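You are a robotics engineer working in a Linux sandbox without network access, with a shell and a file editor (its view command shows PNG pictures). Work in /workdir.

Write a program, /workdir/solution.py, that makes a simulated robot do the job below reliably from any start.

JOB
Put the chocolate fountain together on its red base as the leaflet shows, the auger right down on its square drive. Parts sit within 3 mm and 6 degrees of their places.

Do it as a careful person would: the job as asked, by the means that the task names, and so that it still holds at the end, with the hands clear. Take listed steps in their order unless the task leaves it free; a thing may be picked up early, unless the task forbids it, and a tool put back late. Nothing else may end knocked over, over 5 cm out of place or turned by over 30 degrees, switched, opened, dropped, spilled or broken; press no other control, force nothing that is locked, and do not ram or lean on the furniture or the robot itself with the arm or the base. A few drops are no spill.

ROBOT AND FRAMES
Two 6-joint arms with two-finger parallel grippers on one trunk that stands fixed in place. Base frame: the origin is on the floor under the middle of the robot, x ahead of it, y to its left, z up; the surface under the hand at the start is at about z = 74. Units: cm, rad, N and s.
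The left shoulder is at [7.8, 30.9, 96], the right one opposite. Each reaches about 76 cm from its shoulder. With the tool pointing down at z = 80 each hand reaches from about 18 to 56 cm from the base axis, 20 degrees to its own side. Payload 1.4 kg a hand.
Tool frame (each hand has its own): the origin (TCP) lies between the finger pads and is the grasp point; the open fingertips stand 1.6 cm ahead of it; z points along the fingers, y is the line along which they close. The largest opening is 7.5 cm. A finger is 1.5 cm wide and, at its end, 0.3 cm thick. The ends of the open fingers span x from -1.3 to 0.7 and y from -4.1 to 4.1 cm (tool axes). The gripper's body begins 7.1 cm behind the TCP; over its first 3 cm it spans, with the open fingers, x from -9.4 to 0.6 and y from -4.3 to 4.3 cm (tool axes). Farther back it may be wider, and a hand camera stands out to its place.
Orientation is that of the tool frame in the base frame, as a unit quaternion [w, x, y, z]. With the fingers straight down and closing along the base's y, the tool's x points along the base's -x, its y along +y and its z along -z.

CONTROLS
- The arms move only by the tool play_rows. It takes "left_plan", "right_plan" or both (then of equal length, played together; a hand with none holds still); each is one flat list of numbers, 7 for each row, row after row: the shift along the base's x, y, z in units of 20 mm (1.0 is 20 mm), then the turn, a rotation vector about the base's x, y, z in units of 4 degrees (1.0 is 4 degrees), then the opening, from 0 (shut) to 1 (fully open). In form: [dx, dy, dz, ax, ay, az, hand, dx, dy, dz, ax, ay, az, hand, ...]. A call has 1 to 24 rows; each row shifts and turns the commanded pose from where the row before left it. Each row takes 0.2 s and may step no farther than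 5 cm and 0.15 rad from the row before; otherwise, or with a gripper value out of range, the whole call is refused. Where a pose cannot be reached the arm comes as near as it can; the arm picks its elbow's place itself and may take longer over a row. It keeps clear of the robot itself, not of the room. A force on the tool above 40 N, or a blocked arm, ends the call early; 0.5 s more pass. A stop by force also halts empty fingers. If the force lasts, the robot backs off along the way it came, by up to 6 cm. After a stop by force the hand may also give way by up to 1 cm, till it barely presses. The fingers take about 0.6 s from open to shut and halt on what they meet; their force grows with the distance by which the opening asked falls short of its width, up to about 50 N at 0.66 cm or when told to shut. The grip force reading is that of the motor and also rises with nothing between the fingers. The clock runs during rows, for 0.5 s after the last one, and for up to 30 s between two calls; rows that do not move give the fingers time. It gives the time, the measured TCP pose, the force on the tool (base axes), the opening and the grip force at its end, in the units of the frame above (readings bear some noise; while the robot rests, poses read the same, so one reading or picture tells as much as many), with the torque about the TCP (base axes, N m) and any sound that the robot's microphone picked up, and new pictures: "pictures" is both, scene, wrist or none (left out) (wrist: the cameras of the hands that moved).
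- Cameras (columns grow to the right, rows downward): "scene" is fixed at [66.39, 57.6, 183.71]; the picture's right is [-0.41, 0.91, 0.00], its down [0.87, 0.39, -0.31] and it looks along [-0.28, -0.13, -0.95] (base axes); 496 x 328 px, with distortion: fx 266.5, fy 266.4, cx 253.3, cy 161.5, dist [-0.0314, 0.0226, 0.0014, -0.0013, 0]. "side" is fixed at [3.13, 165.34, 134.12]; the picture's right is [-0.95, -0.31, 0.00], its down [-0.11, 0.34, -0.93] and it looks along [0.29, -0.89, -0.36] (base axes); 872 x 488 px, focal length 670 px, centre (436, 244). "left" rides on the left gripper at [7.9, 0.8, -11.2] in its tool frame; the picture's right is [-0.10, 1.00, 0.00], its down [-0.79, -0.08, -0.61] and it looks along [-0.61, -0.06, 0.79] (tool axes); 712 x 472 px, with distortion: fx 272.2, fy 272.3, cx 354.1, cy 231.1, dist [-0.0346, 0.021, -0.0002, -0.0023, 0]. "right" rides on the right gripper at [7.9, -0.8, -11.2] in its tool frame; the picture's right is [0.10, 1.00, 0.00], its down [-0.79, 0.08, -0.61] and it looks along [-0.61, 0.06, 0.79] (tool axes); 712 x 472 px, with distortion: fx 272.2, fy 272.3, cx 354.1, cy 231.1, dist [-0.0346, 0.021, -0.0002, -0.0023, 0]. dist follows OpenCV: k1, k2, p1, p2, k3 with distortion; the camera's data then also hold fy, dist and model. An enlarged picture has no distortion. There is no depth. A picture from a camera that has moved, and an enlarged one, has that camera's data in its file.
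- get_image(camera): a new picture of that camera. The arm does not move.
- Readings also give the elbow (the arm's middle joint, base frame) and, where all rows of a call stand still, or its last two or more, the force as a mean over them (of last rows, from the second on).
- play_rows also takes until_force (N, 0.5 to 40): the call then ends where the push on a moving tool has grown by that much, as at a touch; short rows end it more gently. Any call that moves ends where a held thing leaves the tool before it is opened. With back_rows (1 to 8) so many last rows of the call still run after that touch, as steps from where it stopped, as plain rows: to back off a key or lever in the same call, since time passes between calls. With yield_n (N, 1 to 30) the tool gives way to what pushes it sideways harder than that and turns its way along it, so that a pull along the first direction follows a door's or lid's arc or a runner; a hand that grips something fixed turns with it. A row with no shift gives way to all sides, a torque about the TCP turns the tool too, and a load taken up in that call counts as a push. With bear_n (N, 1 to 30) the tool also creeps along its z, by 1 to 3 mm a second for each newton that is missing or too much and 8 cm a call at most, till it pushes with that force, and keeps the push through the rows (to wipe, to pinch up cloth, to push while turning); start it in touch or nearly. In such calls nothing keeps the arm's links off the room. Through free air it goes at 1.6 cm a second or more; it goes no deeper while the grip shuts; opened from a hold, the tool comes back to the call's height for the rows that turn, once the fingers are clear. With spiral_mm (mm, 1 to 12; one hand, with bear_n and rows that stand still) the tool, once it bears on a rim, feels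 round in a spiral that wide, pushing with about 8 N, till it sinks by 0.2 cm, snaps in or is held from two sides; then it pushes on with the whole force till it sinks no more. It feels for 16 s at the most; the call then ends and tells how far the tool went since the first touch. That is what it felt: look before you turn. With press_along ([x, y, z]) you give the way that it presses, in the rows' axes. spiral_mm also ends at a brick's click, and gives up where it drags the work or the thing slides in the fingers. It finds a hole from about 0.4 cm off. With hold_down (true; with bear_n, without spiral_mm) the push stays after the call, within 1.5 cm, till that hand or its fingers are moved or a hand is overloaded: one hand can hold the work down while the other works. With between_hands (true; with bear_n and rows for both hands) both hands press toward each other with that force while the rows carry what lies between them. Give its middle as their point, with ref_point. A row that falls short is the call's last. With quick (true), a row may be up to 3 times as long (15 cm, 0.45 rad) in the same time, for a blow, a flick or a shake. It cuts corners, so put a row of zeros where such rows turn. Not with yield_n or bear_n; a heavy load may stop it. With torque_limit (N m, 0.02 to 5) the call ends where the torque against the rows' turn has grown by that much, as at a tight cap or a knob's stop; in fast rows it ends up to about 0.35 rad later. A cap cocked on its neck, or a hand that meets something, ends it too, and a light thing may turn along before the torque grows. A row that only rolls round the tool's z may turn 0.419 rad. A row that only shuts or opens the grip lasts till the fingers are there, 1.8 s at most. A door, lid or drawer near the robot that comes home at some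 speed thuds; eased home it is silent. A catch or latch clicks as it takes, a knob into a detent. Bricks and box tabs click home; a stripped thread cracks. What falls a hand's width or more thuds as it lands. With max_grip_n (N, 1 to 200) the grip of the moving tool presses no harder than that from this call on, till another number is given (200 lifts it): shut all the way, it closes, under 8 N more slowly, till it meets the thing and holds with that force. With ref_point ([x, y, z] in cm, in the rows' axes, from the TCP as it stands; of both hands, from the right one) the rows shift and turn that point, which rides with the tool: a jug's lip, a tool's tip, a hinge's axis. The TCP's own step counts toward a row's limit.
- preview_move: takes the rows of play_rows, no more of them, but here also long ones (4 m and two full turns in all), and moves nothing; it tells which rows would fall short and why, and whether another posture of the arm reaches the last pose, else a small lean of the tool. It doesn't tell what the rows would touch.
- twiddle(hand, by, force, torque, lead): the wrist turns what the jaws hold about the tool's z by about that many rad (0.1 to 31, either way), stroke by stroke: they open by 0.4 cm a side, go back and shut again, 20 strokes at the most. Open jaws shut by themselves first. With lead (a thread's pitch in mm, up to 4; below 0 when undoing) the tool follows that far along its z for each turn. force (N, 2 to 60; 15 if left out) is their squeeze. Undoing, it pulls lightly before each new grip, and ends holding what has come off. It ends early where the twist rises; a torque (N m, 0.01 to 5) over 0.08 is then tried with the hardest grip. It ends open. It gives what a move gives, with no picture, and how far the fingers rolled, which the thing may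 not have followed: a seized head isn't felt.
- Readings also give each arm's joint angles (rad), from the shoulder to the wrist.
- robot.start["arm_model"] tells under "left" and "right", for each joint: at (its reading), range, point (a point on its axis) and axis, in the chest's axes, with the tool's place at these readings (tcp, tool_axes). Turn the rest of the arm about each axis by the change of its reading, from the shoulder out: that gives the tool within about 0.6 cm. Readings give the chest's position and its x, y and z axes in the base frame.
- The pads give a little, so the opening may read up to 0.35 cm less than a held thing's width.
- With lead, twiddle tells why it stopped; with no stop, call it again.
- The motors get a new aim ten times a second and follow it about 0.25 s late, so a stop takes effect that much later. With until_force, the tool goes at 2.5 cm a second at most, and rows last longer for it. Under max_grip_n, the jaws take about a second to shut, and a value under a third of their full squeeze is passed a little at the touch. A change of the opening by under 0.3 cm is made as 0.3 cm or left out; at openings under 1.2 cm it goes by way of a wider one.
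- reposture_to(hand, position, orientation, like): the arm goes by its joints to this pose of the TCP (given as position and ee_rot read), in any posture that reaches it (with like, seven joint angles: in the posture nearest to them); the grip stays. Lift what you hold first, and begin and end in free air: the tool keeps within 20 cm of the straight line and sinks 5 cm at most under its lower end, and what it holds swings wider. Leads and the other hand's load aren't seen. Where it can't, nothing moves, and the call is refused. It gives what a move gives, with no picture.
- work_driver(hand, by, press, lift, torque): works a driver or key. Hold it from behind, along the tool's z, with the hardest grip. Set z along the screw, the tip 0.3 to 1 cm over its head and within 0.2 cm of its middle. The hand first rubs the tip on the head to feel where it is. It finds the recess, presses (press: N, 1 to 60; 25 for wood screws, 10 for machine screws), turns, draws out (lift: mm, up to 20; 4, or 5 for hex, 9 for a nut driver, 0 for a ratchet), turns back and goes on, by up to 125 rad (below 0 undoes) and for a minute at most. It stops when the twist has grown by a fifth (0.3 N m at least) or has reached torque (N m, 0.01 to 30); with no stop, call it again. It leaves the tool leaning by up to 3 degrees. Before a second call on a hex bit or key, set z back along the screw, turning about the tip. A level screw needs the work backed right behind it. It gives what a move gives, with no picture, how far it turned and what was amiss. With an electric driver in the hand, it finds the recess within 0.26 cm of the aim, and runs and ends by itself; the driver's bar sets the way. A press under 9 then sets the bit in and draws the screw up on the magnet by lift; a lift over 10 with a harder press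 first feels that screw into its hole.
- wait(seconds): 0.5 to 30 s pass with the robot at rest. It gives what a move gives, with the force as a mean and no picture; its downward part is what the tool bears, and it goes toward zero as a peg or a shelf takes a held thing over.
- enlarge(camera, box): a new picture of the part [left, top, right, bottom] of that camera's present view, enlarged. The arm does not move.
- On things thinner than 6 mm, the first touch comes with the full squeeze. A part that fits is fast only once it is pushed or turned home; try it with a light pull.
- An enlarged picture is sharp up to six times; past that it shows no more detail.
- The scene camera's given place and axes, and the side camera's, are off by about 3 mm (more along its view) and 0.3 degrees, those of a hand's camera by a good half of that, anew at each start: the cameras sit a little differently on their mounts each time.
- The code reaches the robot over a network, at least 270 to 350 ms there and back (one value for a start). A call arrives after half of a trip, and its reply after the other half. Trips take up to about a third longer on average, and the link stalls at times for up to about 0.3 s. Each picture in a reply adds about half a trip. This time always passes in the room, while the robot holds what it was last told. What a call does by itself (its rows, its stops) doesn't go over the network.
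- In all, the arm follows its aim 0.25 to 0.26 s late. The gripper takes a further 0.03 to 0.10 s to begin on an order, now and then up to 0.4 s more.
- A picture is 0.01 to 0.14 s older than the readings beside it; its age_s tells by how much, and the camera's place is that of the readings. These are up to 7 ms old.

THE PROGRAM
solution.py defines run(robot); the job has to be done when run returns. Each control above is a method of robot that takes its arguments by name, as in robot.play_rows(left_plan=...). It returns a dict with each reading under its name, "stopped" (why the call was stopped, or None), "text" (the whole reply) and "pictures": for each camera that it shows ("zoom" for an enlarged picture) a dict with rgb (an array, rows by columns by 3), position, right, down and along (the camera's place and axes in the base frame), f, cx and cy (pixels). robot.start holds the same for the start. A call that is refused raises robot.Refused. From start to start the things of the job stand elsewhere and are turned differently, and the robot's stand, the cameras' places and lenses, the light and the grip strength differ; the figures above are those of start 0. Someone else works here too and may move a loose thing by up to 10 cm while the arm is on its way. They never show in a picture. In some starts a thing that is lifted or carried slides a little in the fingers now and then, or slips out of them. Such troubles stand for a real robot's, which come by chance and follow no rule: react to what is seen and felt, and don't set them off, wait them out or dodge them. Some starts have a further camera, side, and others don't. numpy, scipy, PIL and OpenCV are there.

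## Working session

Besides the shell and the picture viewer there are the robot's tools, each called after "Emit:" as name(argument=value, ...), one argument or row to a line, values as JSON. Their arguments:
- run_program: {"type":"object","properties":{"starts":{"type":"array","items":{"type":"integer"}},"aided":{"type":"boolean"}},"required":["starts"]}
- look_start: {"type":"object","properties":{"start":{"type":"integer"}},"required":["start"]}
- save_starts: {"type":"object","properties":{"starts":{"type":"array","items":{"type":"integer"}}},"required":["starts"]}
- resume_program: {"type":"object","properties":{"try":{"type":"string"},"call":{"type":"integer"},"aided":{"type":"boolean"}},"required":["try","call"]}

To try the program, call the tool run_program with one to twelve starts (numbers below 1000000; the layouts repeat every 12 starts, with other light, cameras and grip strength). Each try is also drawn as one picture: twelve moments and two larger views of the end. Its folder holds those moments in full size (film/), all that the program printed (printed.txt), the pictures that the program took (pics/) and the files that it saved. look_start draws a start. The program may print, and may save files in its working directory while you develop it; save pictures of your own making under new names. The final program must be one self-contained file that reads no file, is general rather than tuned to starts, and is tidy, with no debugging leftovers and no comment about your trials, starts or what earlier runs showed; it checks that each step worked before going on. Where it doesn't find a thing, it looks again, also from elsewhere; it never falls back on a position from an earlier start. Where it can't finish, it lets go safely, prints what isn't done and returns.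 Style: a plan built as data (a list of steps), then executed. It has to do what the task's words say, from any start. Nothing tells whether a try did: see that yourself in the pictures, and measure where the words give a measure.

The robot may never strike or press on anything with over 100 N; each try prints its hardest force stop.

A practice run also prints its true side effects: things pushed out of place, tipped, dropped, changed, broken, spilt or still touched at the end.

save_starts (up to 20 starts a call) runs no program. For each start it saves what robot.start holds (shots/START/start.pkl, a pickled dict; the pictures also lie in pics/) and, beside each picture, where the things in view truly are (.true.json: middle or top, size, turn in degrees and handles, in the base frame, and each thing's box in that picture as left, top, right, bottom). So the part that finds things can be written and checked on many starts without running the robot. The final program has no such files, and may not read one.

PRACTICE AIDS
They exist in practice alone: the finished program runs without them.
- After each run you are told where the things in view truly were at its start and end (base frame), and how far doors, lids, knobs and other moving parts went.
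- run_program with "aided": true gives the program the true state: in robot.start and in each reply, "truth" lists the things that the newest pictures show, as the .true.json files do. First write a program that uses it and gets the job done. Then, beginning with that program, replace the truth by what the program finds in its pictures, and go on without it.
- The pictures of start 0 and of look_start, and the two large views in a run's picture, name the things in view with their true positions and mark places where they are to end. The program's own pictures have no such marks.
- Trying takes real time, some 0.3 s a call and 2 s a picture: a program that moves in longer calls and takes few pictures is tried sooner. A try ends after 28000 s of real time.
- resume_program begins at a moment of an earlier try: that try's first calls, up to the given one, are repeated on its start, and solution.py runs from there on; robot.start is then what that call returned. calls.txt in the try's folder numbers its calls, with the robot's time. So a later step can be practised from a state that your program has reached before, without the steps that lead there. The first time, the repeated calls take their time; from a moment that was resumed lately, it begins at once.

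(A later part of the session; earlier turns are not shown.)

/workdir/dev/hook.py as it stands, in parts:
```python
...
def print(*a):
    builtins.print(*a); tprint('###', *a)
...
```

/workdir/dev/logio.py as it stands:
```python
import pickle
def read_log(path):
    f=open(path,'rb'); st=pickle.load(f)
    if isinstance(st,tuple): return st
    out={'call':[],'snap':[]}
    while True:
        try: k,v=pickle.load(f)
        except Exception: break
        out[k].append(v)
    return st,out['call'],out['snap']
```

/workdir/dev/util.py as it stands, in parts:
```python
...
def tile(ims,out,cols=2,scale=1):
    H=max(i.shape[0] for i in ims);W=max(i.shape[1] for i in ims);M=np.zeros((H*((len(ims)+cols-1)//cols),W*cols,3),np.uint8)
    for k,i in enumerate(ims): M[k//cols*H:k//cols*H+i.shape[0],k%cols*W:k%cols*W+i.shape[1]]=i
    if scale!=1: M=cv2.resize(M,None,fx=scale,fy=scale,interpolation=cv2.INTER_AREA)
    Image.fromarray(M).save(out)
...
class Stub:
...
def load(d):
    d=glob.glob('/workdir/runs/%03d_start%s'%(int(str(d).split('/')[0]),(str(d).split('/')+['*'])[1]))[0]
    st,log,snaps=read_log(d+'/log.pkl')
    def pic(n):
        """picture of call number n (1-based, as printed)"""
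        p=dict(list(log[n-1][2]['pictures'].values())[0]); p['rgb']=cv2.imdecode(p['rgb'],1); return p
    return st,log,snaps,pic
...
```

```bash
cd /workdir/dev; cat mc.py; cat plantest.py
```

```text
from plantest import *
from multiprocessing import Pool
def clear_of(name,T,P):
    sh=SHAPES[name]; pts=apply(T,np.vstack([circle(r,24)+z*UP for r,z in zip(BULK[name].r,BULK[name].z)]+[circle(BULK[name].radius*.9,24)+z*UP for z in np.linspace(0,sh.height,6)*(name in SIDE)]) if name!='base' else np.vstack([circle(7.7,36)+z*UP for z in (0,1,3)]))
    return all((SHAPES[n] if n=='base' else BULK[n]).distance(apply(inv(Q),pts)).min()>.2 and np.hypot(*(middle_of(n,Q)-middle_of(name,T))[:2])>3 for n,Q in P.items() if n!=name and not (n=='board' and T[2,3]>74.5 and lean(T)<.5))
def case(arg):
    kind,name,seed=arg; rng=np.random.default_rng(seed); i=seed%12; s,P=layout(i); g=ground_of(P); info=[]
    def event(part,P,out):
        if part!=('bowl' if name=='base' else name): return False
        T0=P[name]
        for _ in range(300):
            a=rng.uniform(0,2*np.pi); d=rng.uniform(3,10)*np.array([np.cos(a),np.sin(a),0])
            if kind=='move': T=shifted(T0,d); T[2,3]=T0[2,3] if lean(T0)>.5 else 74
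            else:
                R=lying(name,5)[rng.integers(72)]; T=shifted(R,(middle_of(name,T0)+d-middle_of(name,R))*[1,1,0]+74*UP)
            if g.distance(middle_of(name,T)[None]*[1,1,0]+74*UP)[0]<1 and T[0,3]>17 and clear_of(name,T,P): break
        else: return False
        P[name]=T; out.append(f'<{name} -> {T[:3,3].round(1)} {T[:3,2].round(1)}>'); return True
    ok,out=simulate(s,P,ground=g,event=event,last=7 if name=='base' else list(STEPS).index(name)+1)
    return arg,ok,out
if __name__=='__main__':
    N=int(sys.argv[1]); cases=[(k,n,seed) for k,n in [a.split(':') for a in sys.argv[2:]] for seed in range(N)]; tally={}
    with Pool(2) as p:
        for arg,ok,out in p.imap(case,cases):
            t=tally.setdefault(arg[:2],[0,0]); t[0]+=1; t[1]+=not ok
            if not ok: print(arg,arg[2]%12,' | '.join(o for o in out if o[0] in '<[' or 'NONE' in o),flush=True)
    print(tally)
from util import *
import sys
def layout(i):
    s=start_of(i); P=true_things(s['truth'])
    if 'tower' not in P: P['tower']=pose([33.1,-24.3,76.2],rot([0,0,-72*DEG])@rot([0,94.4*DEG,0]))@pose([0,0,-7.7])
    return s,P
def desc(c,T):
    if c.arm is None or c.cost==np.inf: return 'NONE'
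    G=T@c.grasp; b=np.arctan2(*(G[:2,3]-c.arm.chain.hub[:2])[::-1])
    return f"{c.arm.side[0]} t{np.arccos(-c.grasp[2,2])/DEG:.0f} w{c.grip.width} h{wrap(np.arctan2(-G[0,1],G[1,1])-b)/DEG:.0f} c{c.cost:.1f}"
class J: pass
def simulate(s,P,first=0,last=7,ground=None,event=None):
    j=J(); j.arms=[Arm(Stub(s),x) for x in('left','right')]; j.world=J(); j.world.ground=ground or ground_of(P); j.poses=P; out=[]; ok=True
    for k,step in list(enumerate(PLAN))[first:last]:
        for rep in range(2):
            for st,c,spot in detours(j,PLAN[k:last] if not event else PLAN[k:last][:7 if k<2 else 2]):
                out.append(f"[stage {st.part} {desc(c,P[st.part])} -> {spot[:2,3].round()} lean {lean(spot)/DEG:.0f}]"); P[st.part]=spot
            if not (event and rep==0 and event(step.part,P,out)): break
        c=Prospect(j.arms,step,P).direct(P[step.part]); ok&=c.cost<np.inf
        out.append(f"{step.part}: {desc(c,P[step.part])}")
        P[step.part]=seat_of(step,P)
        if not ok: break
    return ok,out
def one(i):
    t0=time.time(); s,P=layout(i); ok,out=simulate(s,P)
    return f'{i} {time.time()-t0:.0f}s '+' | '.join(out)
if __name__=='__main__':
    from multiprocessing import Pool
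    with Pool(2) as p:
        for r in p.imap(one,map(int,sys.argv[1:])): print(r,flush=True)
```

```bash
cd /workdir/dev; export OMP_NUM_THREADS=1; sed -i 's/rng.uniform(3,10)/rng.uniform(5,10)/' mc.py; timeout 575 python3 mc.py 36 move:small move:middle move:large move:bowl 2>&1 | cut -c1-200
```

```text
('move', 'small', 5) 5 <small -> [65.2  8.1 74. ] [0. 0. 1.]> | small: NONE
('move', 'small', 17) 5 <small -> [65.2  6.3 74. ] [0. 0. 1.]> | small: NONE
('move', 'small', 29) 5 <small -> [65.3  7.9 74. ] [0. 0. 1.]> | small: NONE
('move', 'small', 33) 9 <small -> [51.5 52.9 74. ] [0. 0. 1.]> | small: NONE
('move', 'small', 34) 10 <small -> [64.3  4.4 74. ] [0. 0. 1.]> | small: NONE
('move', 'small', 35) 11 <small -> [60.5 -1.5 74. ] [0. 0. 1.]> | small: NONE
{('move', 'small'): [36, 6], ('move', 'middle'): [36, 0], ('move', 'large'): [36, 0], ('move', 'bowl'): [36, 0]}
```

Emit:
run_program(
  starts=[108,109,110,111,112,113,114,115,200,117,118,119],
  aided=true,
)

```text
start 108: the program ran to its end; ended at 719 s after 428 calls; force stops 0; side effects: none; picture: runs/025_start108/film.png
truly, at the start (base frame, cm): fountain base middle [38.0, 51.8, 79.1], turned -83.0 degrees; fountain bowl middle [35.5, 72.9, 76.1], turned -176.0 degrees; fountain auger middle [27.3, 23.1, 83.2], turned -87.0 degrees; fountain tower middle [22.7, 52.8, 81.7], turned -172.0 degrees; large fountain tier middle [40.7, 34.6, 75.6], turned -90.0 degrees; middle fountain tier middle [48.8, 14.4, 75.6], turned -132.0 degrees; small fountain tier middle [58.2, 49.8, 75.6], turned -110.0 degrees; fountain crown middle [52.1, 83.7, 75.3], turned -61.0 degrees; star die middle [39.5, -50.0, 77.1], turned -90.0 degrees; barrel seal middle [28.5, -44.0, 74.2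], turned -90.0 degrees; parts block middle [39.5, -55.0, 75.5], turned -90.0 degrees; press piston middle [28.5, -55.0, 75.5], turned -90.0 degrees; peg board middle [27.0, 28.1, 75.1], turned -87.0 degrees; leaflet middle [69.9, -57.0, 87.3], turned -90.0 degrees
truly, at the end (base frame, cm): fountain base middle [38.0, 51.8, 79.1], turned -83.0 degrees; fountain bowl middle [38.5, 51.8, 83.1], turned 159.0 degrees; fountain auger middle [38.5, 51.8, 91.0], turned 7.0 degrees; fountain tower middle [38.5, 51.9, 89.1], turned 122.0 degrees; large fountain tier middle [38.6, 51.9, 86.9], turned -111.0 degrees; middle fountain tier middle [38.6, 51.9, 90.1], turned -77.0 degrees; small fountain tier middle [38.6, 51.9, 93.1], turned -109.0 degrees; fountain crown middle [38.6, 51.9, 97.1], turned -31.0 degrees; press barrel middle [28.5, -66.0, 79.0], turned -90.0 degrees
real 1541s calls 428 cpu 123 {'play_rows': 890, 'get_image': 260, 'enlarge': 20, 'wait': 196}

start 109: the program ran to its end; ended at 603 s after 391 calls; force stops 0; side effects: none; picture: runs/025_start109/film.png
truly, at the start (base frame, cm): fountain base middle [39.4, 45.4, 79.1], turned -92.0 degrees; fountain bowl middle [30.4, 72.4, 76.1], turned -60.0 degrees; fountain auger middle [29.4, 15.2, 83.2], turned -85.0 degrees; fountain tower middle [26.4, 44.2, 81.7], turned -3.0 degrees; large fountain tier middle [47.8, 27.0, 75.6], turned -76.0 degrees; middle fountain tier middle [43.0, 4.1, 75.6], turned 27.0 degrees; small fountain tier middle [52.1, 60.4, 75.6], turned -82.0 degrees; fountain crown middle [54.1, 41.2, 75.3], turned 168.0 degrees; peg board middle [28.9, 20.1, 75.1], turned -85.0 degrees
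truly, at the end (base frame, cm): fountain base middle [39.4, 45.4, 79.1], turned -92.0 degrees; fountain bowl middle [39.9, 45.4, 83.1], turned -95.0 degrees; fountain auger middle [39.9, 45.4, 91.0], turned -2.0 degrees; fountain tower middle [39.9, 45.4, 89.1], turned -38.0 degrees; large fountain tier middle [40.0, 45.5, 86.9], turned -31.0 degrees; middle fountain tier middle [40.0, 45.5, 90.1], turned 86.0 degrees; small fountain tier middle [40.0, 45.5, 93.1], turned -62.0 degrees; fountain crown middle [40.0, 45.4, 97.1], turned 93.0 degrees; press barrel middle [28.5, -71.0, 79.0], turned -90.0 degrees; barrel seal middle [28.5, -49.0, 74.2], turned -90.0 degrees
real 1230s calls 391 cpu 65 {'play_rows': 720, 'get_image': 224, 'enlarge': 17, 'wait': 176}

start 110: the program ran to its end; ended at 836 s after 492 calls; force stops 0; side effects: none; picture: runs/025_start110/film.png
truly, at the start (base frame, cm): fountain base middle [48.0, 9.7, 79.1], turned -132.0 degrees; fountain bowl middle [64.5, 26.2, 76.1], turned 38.0 degrees; fountain auger middle [22.9, -8.3, 83.2], turned -146.0 degrees; fountain tower middle [29.9, -6.7, 82.7], turned -142.0 degrees; large fountain tier middle [55.5, -18.7, 75.6], turned 54.0 degrees; middle fountain tier middle [36.3, -24.3, 75.6], turned -126.0 degrees; small fountain tier middle [64.1, -6.4, 75.6], turned -42.0 degrees; fountain crown middle [76.1, 10.3, 75.3], turned 43.0 degrees; peg board middle [27.0, -5.4, 75.1], turned -146.0 degrees
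truly, at the end (base frame, cm): fountain base middle [48.0, 9.7, 79.1], turned -132.0 degrees; fountain bowl middle [48.3, 9.4, 83.1], turned 15.0 degrees; fountain auger middle [48.3, 9.5, 91.0], turned -132.0 degrees; fountain tower middle [48.4, 9.4, 89.1], turned -107.0 degrees; large fountain tier middle [48.4, 9.5, 86.9], turned 108.0 degrees; middle fountain tier middle [48.4, 9.4, 90.1], turned -91.0 degrees; small fountain tier middle [48.4, 9.5, 93.1], turned -17.0 degrees; fountain crown middle [48.4, 9.5, 97.1], turned 77.0 degrees; star die middle [-18.0, -66.8, 77.1], turned -135.0 degrees; barrel seal middle [-21.6, -54.8, 74.2], turned -135.0 degrees; leaflet middle [-1.5, -93.2, 87.3], turned -135.0 degrees; parts block middle [-21.6, -70.4, 75.5], turned -135.0 degrees
real 1616s calls 492 cpu 92 {'play_rows': 969, 'get_image': 270, 'enlarge': 33, 'wait': 209}

start 111: the program ran to its end; ended at 786 s after 468 calls; force stops 0; side effects: none; picture: runs/025_start111/film.png
truly, at the start (base frame, cm): fountain base middle [51.5, 6.5, 79.1], turned -137.0 degrees; fountain bowl middle [66.6, 25.4, 76.1], turned -53.0 degrees; fountain auger middle [25.8, -5.8, 83.2], turned -138.0 degrees; fountain tower middle [43.3, 17.0, 81.7], turned -29.0 degrees; large fountain tier middle [41.3, -15.1, 75.6], turned -130.0 degrees; middle fountain tier middle [34.6, -35.8, 75.6], turned -20.0 degrees; small fountain tier middle [66.3, -7.0, 75.6], turned 131.0 degrees; fountain crown middle [72.9, 3.8, 75.3], turned 77.0 degrees; peg board middle [29.5, -2.5, 75.1], turned -138.0 degrees
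truly, at the end (base frame, cm): fountain base middle [51.5, 6.5, 79.1], turned -137.0 degrees; fountain bowl middle [51.8, 6.2, 83.1], turned -73.0 degrees; fountain auger middle [51.8, 6.2, 91.0], turned -139.0 degrees; fountain tower middle [51.8, 6.2, 89.1], turned -40.0 degrees; large fountain tier middle [51.9, 6.2, 86.9], turned -110.0 degrees; middle fountain tier middle [51.9, 6.2, 90.1], turned 60.0 degrees; small fountain tier middle [51.8, 6.2, 93.1], turned 151.0 degrees; fountain crown middle [51.8, 6.1, 97.1], turned 83.0 degrees; leaflet middle [-1.5, -93.2, 87.3], turned -135.0 degrees
real 1559s calls 468 cpu 77 {'play_rows': 915, 'get_image': 280, 'enlarge': 29, 'wait': 226}

start 112: the program ran to its end; ended at 639 s after 402 calls; force stops 0; side effects: none; picture: runs/025_start112/film.png
truly, at the start (base frame, cm): fountain base middle [37.8, 45.4, 79.1], turned -86.0 degrees; fountain bowl middle [32.5, 70.1, 76.1], turned -86.0 degrees; fountain auger middle [29.2, 16.7, 83.2], turned -90.0 degrees; fountain tower middle [30.1, 22.1, 82.7], turned -106.0 degrees; large fountain tier middle [42.0, 28.0, 75.6], turned -91.0 degrees; middle fountain tier middle [56.9, 10.4, 75.6], turned 120.0 degrees; small fountain tier middle [57.9, 55.4, 75.6], turned -106.0 degrees; fountain crown middle [58.5, 71.1, 75.3], turned 85.0 degrees; peg board middle [29.2, 21.7, 75.1], turned -90.0 degrees
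truly, at the end (base frame, cm): fountain base middle [37.8, 45.4, 79.1], turned -86.0 degrees; fountain bowl middle [38.2, 45.5, 83.1], turned -120.0 degrees; fountain auger middle [38.3, 45.5, 91.0], turned 3.0 degrees; fountain tower middle [38.3, 45.5, 89.1], turned -30.0 degrees; large fountain tier middle [38.3, 45.6, 86.9], turned -138.0 degrees; middle fountain tier middle [38.3, 45.6, 90.1], turned 158.0 degrees; small fountain tier middle [38.3, 45.5, 93.1], turned -66.0 degrees; fountain crown middle [38.3, 45.5, 97.1], turned 70.0 degrees; press barrel middle [28.5, -71.0, 79.0], turned -90.0 degrees; press piston middle [28.5, -60.0, 75.5], turned -90.0 degrees; barrel seal middle [28.5, -49.0, 74.2], turned -90.0 degrees
middle: the middle has been moved
real 1314s calls 402 cpu 70 {'play_rows': 766, 'get_image': 241, 'enlarge': 25, 'wait': 187}

start 113: the program ran to its end; ended at 792 s after 454 calls; force stops 0; side effects: none; picture: runs/025_start113/film.png
truly, at the start (base frame, cm): fountain base middle [51.1, 6.6, 79.1], turned -137.0 degrees; fountain bowl middle [64.0, 25.0, 76.1], turned -135.0 degrees; fountain auger middle [25.0, -8.8, 83.2], turned -144.0 degrees; fountain tower middle [37.3, 11.7, 81.7], turned -160.0 degrees; large fountain tier middle [49.6, -18.9, 75.6], turned -144.0 degrees; middle fountain tier middle [30.4, -26.8, 75.6], turned -23.0 degrees; small fountain tier middle [71.6, 8.7, 75.6], turned 52.0 degrees; fountain crown middle [59.9, -4.0, 75.3], turned -38.0 degrees; peg board middle [29.0, -5.9, 75.1], turned -144.0 degrees
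truly, at the end (base frame, cm): fountain base middle [51.1, 6.6, 79.1], turned -137.0 degrees; fountain bowl middle [51.5, 6.3, 83.1], turned -175.0 degrees; fountain auger middle [51.4, 6.2, 91.0], turned -137.0 degrees; fountain tower middle [51.5, 6.2, 89.1], turned -159.0 degrees; large fountain tier middle [51.6, 6.3, 86.9], turned -109.0 degrees; middle fountain tier middle [51.6, 6.2, 90.1], turned 7.0 degrees; small fountain tier middle [51.6, 6.2, 93.1], turned 66.0 degrees; fountain crown middle [51.6, 6.2, 97.1], turned -69.0 degrees; star die middle [-18.0, -66.8, 77.1], turned -135.0 degrees; leaflet middle [-1.5, -93.2, 87.3], turned -135.0 degrees
auger: the crown is out of reach for that grasp
auger: the auger has been moved
real 1524s calls 454 cpu 104 {'play_rows': 877, 'get_image': 270, 'enlarge': 30, 'wait': 202}

start 114: the program ran to its end; ended at 956 s after 546 calls; force stops 0; side effects: none; picture: runs/025_start114/film.png
truly, at the start (base frame, cm): fountain base middle [51.9, 10.7, 79.1], turned 39.0 degrees; fountain bowl middle [67.6, 28.7, 76.1], turned -38.0 degrees; fountain auger middle [27.9, -6.1, 83.2], turned -137.0 degrees; fountain tower middle [35.1, 4.7, 82.7], turned 51.0 degrees; large fountain tier middle [46.0, -13.8, 75.6], turned 53.0 degrees; middle fountain tier middle [32.3, -24.1, 75.6], turned -140.0 degrees; small fountain tier middle [66.8, -5.7, 75.6], turned -74.0 degrees; fountain crown middle [77.7, 12.2, 75.3], turned 136.0 degrees; peg board middle [31.6, -2.6, 75.1], turned -137.0 degrees
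truly, at the end (base frame, cm): fountain base middle [51.9, 10.7, 79.1], turned 39.0 degrees; fountain bowl middle [51.7, 11.0, 83.1], turned -59.0 degrees; fountain auger middle [51.7, 11.0, 91.0], turned -142.0 degrees; fountain tower middle [51.8, 11.0, 89.1], turned 66.0 degrees; large fountain tier middle [51.8, 11.1, 86.9], turned 83.0 degrees; middle fountain tier middle [51.8, 11.0, 90.1], turned -100.0 degrees; small fountain tier middle [60.5, -3.7, 77.0], turned -65.0 degrees; fountain crown middle [56.8, -9.0, 75.3], turned 128.0 degrees; star die middle [-18.0, -66.8, 77.1], turned -135.0 degrees; leaflet middle [-1.5, -93.2, 87.3], turned -135.0 degrees; parts block middle [-21.6, -70.4, 75.5], turned -135.0 degrees
bowl: the crown is out of reach for that grasp
   STOPPED 346 stopped in row 9 (right hand): the held thing left the tool; the comma
small: the small is not where it was
Not fitted: small, crown (cannot find the small)
real 1712s calls 546 cpu 133 {'play_rows': 833, 'get_image': 250, 'enlarge': 292, 'wait': 167}

start 115: the program ran to its end; ended at 726 s after 438 calls; force stops 0; side effects: none; picture: runs/025_start115/film.png
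truly, at the start (base frame, cm): fountain base middle [50.8, 9.1, 79.1], turned -153.0 degrees; fountain bowl middle [65.5, 29.1, 76.1], turned 169.0 degrees; fountain auger middle [25.7, -5.8, 83.2], turned -132.0 degrees; fountain tower middle [36.5, -10.5, 81.7], turned -136.0 degrees; large fountain tier middle [46.0, -18.9, 75.6], turned -39.0 degrees; middle fountain tier middle [31.0, -32.0, 75.6], turned -162.0 degrees; small fountain tier middle [69.0, -0.3, 75.6], turned -9.0 degrees; fountain crown middle [79.7, 19.5, 75.3], turned 136.0 degrees; peg board middle [29.1, -2.1, 75.1], turned -132.0 degrees
truly, at the end (base frame, cm): fountain base middle [50.8, 9.1, 79.1], turned -153.0 degrees; fountain bowl middle [51.0, 8.6, 83.1], turned 141.0 degrees; fountain auger middle [51.0, 8.7, 91.0], turned -63.0 degrees; fountain tower middle [51.0, 8.6, 89.1], turned -108.0 degrees; large fountain tier middle [51.1, 8.6, 86.9], turned -14.0 degrees; middle fountain tier middle [51.1, 8.6, 90.1], turned -117.0 degrees; small fountain tier middle [51.0, 8.6, 93.1], turned 1.0 degrees; fountain crown middle [51.0, 8.6, 97.1], turned 142.0 degrees; star die middle [-18.0, -66.8, 77.1], turned -135.0 degrees; leaflet middle [-1.5, -93.2, 87.3], turned -135.0 degrees; parts block middle [-21.6, -70.4, 75.5], turned -135.0 degrees
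real 1403s calls 438 cpu 78 {'play_rows': 822, 'get_image': 257, 'enlarge': 27, 'wait': 188}

start 200: the program ran to its end; ended at 811 s after 519 calls; force stops 0; side effects: none; picture: runs/025_start200/film.png
truly, at the start (base frame, cm): fountain base middle [46.9, 8.8, 79.1], turned -134.0 degrees; fountain bowl middle [65.7, 29.3, 76.1], turned 164.0 degrees; fountain auger middle [27.2, -6.2, 83.2], turned -164.0 degrees; fountain tower middle [33.1, -24.3, 76.2], turned 177.0 degrees; large fountain tier middle [54.5, -17.1, 75.6], turned 119.0 degrees; middle fountain tier middle [24.2, -22.1, 75.6], turned 136.0 degrees; small fountain tier middle [68.8, 2.8, 75.6], turned -6.0 degrees; fountain crown middle [79.8, 19.3, 75.3], turned -39.0 degrees; peg board middle [32.0, -4.9, 75.1], turned -164.0 degrees
truly, at the end (base frame, cm): fountain base middle [46.9, 8.8, 79.1], turned -134.0 degrees; fountain bowl middle [47.3, 8.5, 83.1], turned 139.0 degrees; fountain auger middle [47.2, 8.5, 91.0], turned -134.0 degrees; fountain tower middle [47.3, 8.5, 89.1], turned 34.0 degrees; large fountain tier middle [47.3, 8.6, 86.9], turned 154.0 degrees; middle fountain tier middle [47.4, 8.5, 90.1], turned -171.0 degrees; small fountain tier middle [47.3, 8.6, 93.1], turned 4.0 degrees; fountain crown middle [47.3, 8.5, 97.1], turned -14.0 degrees; star die middle [-18.0, -66.8, 77.1], turned -135.0 degrees; leaflet middle [-1.5, -93.2, 87.3], turned -135.0 degrees; parts block middle [-21.6, -70.4, 75.5], turned -135.0 degrees
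real 1669s calls 519 cpu 111 {'play_rows': 927, 'get_image': 253, 'enlarge': 141, 'wait': 195}

start 117: the program ran to its end; ended at 694 s after 433 calls; force stops 0; side effects: none; picture: runs/025_start117/film.png
truly, at the start (base frame, cm): fountain base middle [40.2, 46.8, 79.1], turned -85.0 degrees; fountain bowl middle [38.3, 78.7, 76.1], turned -77.0 degrees; fountain auger middle [33.2, 16.6, 83.2], turned -91.0 degrees; fountain tower middle [31.0, 23.3, 82.7], turned -71.0 degrees; large fountain tier middle [52.9, 27.9, 75.6], turned -117.0 degrees; middle fountain tier middle [53.1, 9.6, 75.6], turned -76.0 degrees; small fountain tier middle [58.9, 50.2, 75.6], turned -63.0 degrees; fountain crown middle [58.2, 78.1, 75.3], turned 77.0 degrees; peg board middle [33.3, 21.6, 75.1], turned -91.0 degrees
truly, at the end (base frame, cm): fountain base middle [40.2, 46.8, 79.1], turned -85.0 degrees; fountain bowl middle [40.7, 46.9, 83.1], turned -102.0 degrees; fountain auger middle [40.6, 46.9, 91.0], turned -81.0 degrees; fountain tower middle [40.7, 46.9, 89.1], turned 5.0 degrees; large fountain tier middle [40.8, 47.0, 86.9], turned -121.0 degrees; middle fountain tier middle [40.7, 47.0, 90.1], turned -26.0 degrees; small fountain tier middle [40.8, 46.9, 93.1], turned -93.0 degrees; fountain crown middle [40.7, 46.9, 97.1], turned 65.0 degrees
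bowl: the bowl has been moved
real 1369s calls 433 cpu 70 {'play_rows': 789, 'get_image': 264, 'enlarge': 26, 'wait': 201}

start 118: the program ran to its end; ended at 997 s after 537 calls; force stops 0; side effects: none; picture: runs/025_start118/film.png
truly, at the start (base frame, cm): fountain base middle [51.1, 6.9, 79.1], turned -136.0 degrees; fountain bowl middle [63.6, 27.8, 76.1], turned -84.0 degrees; fountain auger middle [26.9, -7.4, 83.2], turned -160.0 degrees; fountain tower middle [41.0, 17.0, 81.7], turned 178.0 degrees; large fountain tier middle [48.6, -17.8, 75.6], turned 52.0 degrees; middle fountain tier middle [36.9, -30.7, 75.6], turned 127.0 degrees; small fountain tier middle [63.9, -3.8, 75.6], turned 174.0 degrees; fountain crown middle [73.0, 8.0, 75.3], turned -134.0 degrees; peg board middle [31.6, -5.7, 75.1], turned -160.0 degrees
truly, at the end (base frame, cm): fountain base middle [51.1, 6.9, 79.1], turned -136.0 degrees; fountain bowl middle [51.4, 6.5, 83.1], turned -102.0 degrees; fountain auger middle [51.4, 6.6, 91.0], turned -137.0 degrees; fountain tower middle [51.4, 6.5, 89.1], turned 156.0 degrees; large fountain tier middle [51.5, 6.5, 86.9], turned 72.0 degrees; middle fountain tier middle [51.5, 6.4, 90.1], turned 166.0 degrees; small fountain tier middle [51.4, 6.5, 93.1], turned 164.0 degrees; fountain crown middle [51.5, 6.4, 97.1], turned -101.0 degrees; leaflet middle [-1.5, -93.2, 87.3], turned -135.0 degrees; parts block middle [-21.6, -70.4, 75.5], turned -135.0 degrees
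   STOPPED 49 stopped in row 6 (left hand): the held thing left the tool; the comman
bowl: the crown is not where it was
   STOPPED 125 stopped in row 8 (left hand): the held thing left the tool; the comman
auger: the crown is not where it was
   STOPPED 204 stopped in row 5 (left hand): the held thing left the tool; the comman
tower: the tower is not where it was
   STOPPED 349 stopped in row 7 (left hand): the held thing left the tool; the comman
middle: the middle is not where it was
real 1894s calls 537 cpu 147 {'play_rows': 1148, 'get_image': 275, 'enlarge': 61, 'wait': 214}

start 119: the program ran to its end; ended at 855 s after 507 calls; force stops 0; side effects: none; picture: runs/025_start119/film.png
truly, at the start (base frame, cm): fountain base middle [53.6, 8.4, 79.1], turned 137.0 degrees; fountain bowl middle [69.0, 24.9, 76.1], turned -146.0 degrees; fountain auger middle [24.4, -9.0, 83.2], turned -134.0 degrees; fountain tower middle [34.1, 10.3, 81.7], turned -176.0 degrees; large fountain tier middle [51.6, -16.4, 75.6], turned -138.0 degrees; middle fountain tier middle [40.1, -26.7, 75.6], turned -126.0 degrees; small fountain tier middle [64.3, -7.7, 75.6], turned -155.0 degrees; fountain crown middle [71.4, 0.7, 75.3], turned -75.0 degrees; peg board middle [27.9, -5.4, 75.1], turned -134.0 degrees
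truly, at the end (base frame, cm): fountain base middle [53.6, 8.4, 79.1], turned 137.0 degrees; fountain bowl middle [53.4, 8.1, 83.1], turned -165.0 degrees; fountain auger middle [53.4, 8.1, 91.0], turned -134.0 degrees; fountain tower middle [53.5, 8.1, 89.1], turned -171.0 degrees; large fountain tier middle [53.5, 8.0, 86.9], turned -138.0 degrees; middle fountain tier middle [53.5, 8.1, 90.1], turned -86.0 degrees; small fountain tier middle [53.5, 8.0, 93.1], turned -129.0 degrees; fountain crown middle [53.5, 8.1, 97.1], turned 32.0 degrees; star die middle [-18.0, -66.8, 77.1], turned -135.0 degrees; leaflet middle [-1.5, -93.2, 87.3], turned -135.0 degrees; parts block middle [-21.6, -70.4, 75.5], turned -135.0 degrees
   STOPPED 375 stopped in row 6 (right hand): the held thing left the tool; the comma
small: the small is not where it was
   STOPPED 398 stopped in row 7 (right hand): the held thing left the tool; the comma
small: the small is not where it was
real 1613s calls 507 cpu 89 {'play_rows': 953, 'get_image': 283, 'enlarge': 36, 'wait': 214}
```

```bash
cd /workdir; grep -v "carry" runs/025_start114/trace.txt | grep -B8 -A14 "STOPPED" | cut -c1-260; cd dev; cat > an65.py <<'EOF'
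from util import *
run=sys.argv[1]; st,log,snaps,pic=load(run); ims=[]
for n in map(int,sys.argv[3:]):
    p=pic(n); ims.append(cv2.resize(p['rgb'],(744,492),interpolation=cv2.INTER_CUBIC))
    print(n,log[n-1][0],[(t['centre'],t['tilt'],t['size']) for t in log[n-1][2].get('truth') or [] if sys.argv[2] in t['name']])
tile(ims,'/tmp/a.png',2)
EOF
ls ../runs/025_start114/look*.jpg | tail -8
```

```text
park 327 t=571 left
  glance 333 2.3s base:0.71/504 small:0.71/68 board:0.97/124 crown:0.83/61
  look 335 r w6.29 [65.2, -6.7, 84.6] corr [0.05, 0.08, -0.06] 0.20deg small:0.73/250 bowl:0.60/182 large:0.80/76 middle:0.82/54 base:0.72/40
  look 338 r w6.29 [65.4, -6.5, 80.2] corr [0.02, 0.02, -0.02] 0.15deg small:0.71/362 crown:0.88/189 bowl:0.56/87 middle:0.89/43 base:0.86/38
  look 341 r w6.29 [65.6, -6.4, 77.9] corr [0.01, 0.0, 0.03] 0.12deg crown:0.69/443 small:0.64/308 bowl:0.55/84 base:0.85/26
  look 345 r w3.94 [65.5, -6.5, 79.7] corr [0.02, 0.02, 0.02] 0.11deg small:0.70/364 crown:0.87/231 bowl:0.59/81 middle:0.89/38 base:0.88/36
      held small off seat [14.75, -16.96, -15.75] moved [-0.04, -0.09, -0.03] 0.3deg err[-0.44, -0.36, -0.03] tilt 1.1/1 | err[-0.43, -0.26, 0.02]
seat 345 t=612 right small
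###    STOPPED 346 stopped in row 9 (right hand): the held thing left the tool; the comma
### small: the small is not where it was
park 347 t=617 left 95
park 347 t=617 right 95
  hunt 355 small False 12.7s [(60, -5, 0.32), (60, 0, 0.19), (55, 2, 0.31), (74, -18, 0.1), (71, -12, 0.1)] 
  hunt 360 small False 11.2s [(60, -4, 0.3), (35, 1, 0.34), (57, -3, 0.24), (80, -11, 0.33), (25, -7, 0.17)] 
park 360 t=628 left 135
park 361 t=640 right 135
  hunt 368 small False 12.3s [(60, -4, 0.31), (60, -4, 0.36), (60, 0, 0.19), (58, 3, 0.39), (73, -17, 0.1), (75, -16, 0.16), (56, 1, 0.27), (54, 2, 0.39), (51, 1, 0.12), (51, 1, 0.12)] 
  hunt 373 small False 13.7s [(61, -4, 0.31), (60, -4, 0.37), (35, 1, 0.34), (35, 1, 0.35), (56, -3, 0.24), (60, -4, 0.37), (80, -11, 0.33), (81, -12, 0.42), (58, -1, 0.24), (56, 2, 0.26)] 
park 373 t=643 left 60
park 374 t=659 right 60
  hunt 381 small False 10.5s [(61, -4, 0.31), (60, -4, 0.39), (60, 0, 0.2), (58, 3, 0.39), (73, -17, 0.09), (75, -16, 0.16), (56, 1, 0.28), (55, 2, 0.41), (50, 1, 0.07), (50, 1, 0.13)] 
  hunt 386 small False 11.6s [(61, -4, 0.31), (60, -5, 0.36), (35, 1, 0.36), (35, 1, 0.4), (57, -3, 0.24), (60, -4, 0.34), (80, -11, 0.32), (81, -12, 0.37), (29, -6, 0.18), (29, -4, 0.21)] 
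  glance 389 2.0s base:0.71/502 board:0.97/116 crown:0.75/52
../runs/025_start114/look0391.jpg
../runs/025_start114/look0407.jpg
../runs/025_start114/look0424.jpg
../runs/025_start114/look0441.jpg
../runs/025_start114/look0483.jpg
../runs/025_start114/look0500.jpg
../runs/025_start114/look0517.jpg
../runs/025_start114/look0534.jpg
```

```bash
cd /workdir/dev; python3 an65.py 25/114 small 350 351 391 407; grep -v "carry" ../runs/025_start114/trace.txt | grep -A16 "glance 389" | cut -c1-240
```

```text
350 get_image [([60.5, -3.7, 77.0], 20, [8.6, 8.6, 3.2])]
351 enlarge [([60.5, -3.7, 77.0], 20, [8.6, 8.6, 3.2])]
391 get_image [([60.5, -3.7, 77.0], 20, [8.6, 8.6, 3.2])]
407 get_image [([60.5, -3.7, 77.0], 20, [8.6, 8.6, 3.2])]
  glance 389 2.0s base:0.71/502 board:0.97/116 crown:0.75/52
  look 391 l w6.84 [37.5, -4.8, 98.2] corr [0.04, 0.03, -0.0] 0.02deg bowl:0.73/319 middle:0.87/201 large:0.89/128 tower:0.67/105 crown:0.65/100 auger:0.82/26
  hunt 396 small False 15.9s [(62, -4, 0.15), (72, -16, 0.08), (60, -1, 0.1), (70, -15, 0.1), (73, -19, 0.11)] 
  hunt 401 small False 12.4s [(62, -4, 0.14), (86, 45, 0.14), (57, -3, 0.13), (81, 56, 0.14), (89, 38, 0.11)] 
park 401 t=685 left
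  glance 405 1.9s base:0.71/504 board:0.97/124 crown:0.74/52
  look 407 r w6.29 [45.5, -22.5, 98.1] corr [-0.15, 0.1, 0.06] 0.19deg bowl:0.63/230 board:0.97/121 crown:0.56/113 large:0.84/77 base:0.73/41 middle:0.94/29
  hunt 412 small False 13.4s [(61, -3, 0.24), (61, 1, 0.1), (58, 0, 0.11), (64, -2, 0.1), (59, 5, 0.13)] 
  hunt 417 small False 14.9s [(61, -3, 0.24), (86, 45, 0.2), (86, 53, 0.13), (87, 47, 0.18), (34, 0, 0.17)] 
park 417 t=714 right
  glance 422 1.9s base:0.79/85 board:0.97/118 crown:0.74/52
  look 424 l w6.84 [47.6, 16.0, 94.9] corr [-0.06, -0.05, -0.03] 0.17deg bowl:0.73/440 middle:0.86/292 large:0.89/182 board:0.97/177 tower:0.81/143 auger:0.88/29
  hunt 429 small False 11.6s [(47, -7, 0.0), (47, -7, 0.0), (50, -10, 0.31), (50, -11, 0.33), (68, 4, 0.0), (68, 4, 0.0), (66, 6, 0.0), (66, 6, 0.0), (46, -3, 0.0), (46, -3, 0.0)] 
  hunt 434 small False 21.2s [(36, 1, 0.23), (36, 1, 0.24), (75, -5, 0.17), (74, -6, 0.26), (17, -47, 0.11), (16, -48, 0.12), (77, -8, 0.25), (76, -9, 0.29), (21, -47, 0.08), (21, -47, 0.09)] 
park 434 t=743 left
  glance 439 2.2s base:0.72/504 board:0.97/124 crown:0.77/52
  look 441 r w6.29 [37.4, -2.7, 98.0] corr [0.0, -0.04, -0.0] 0.17deg bowl:0.64/307 middle:0.84/199 large:0.88/127 crown:0.55/102 tower:0.56/80
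```

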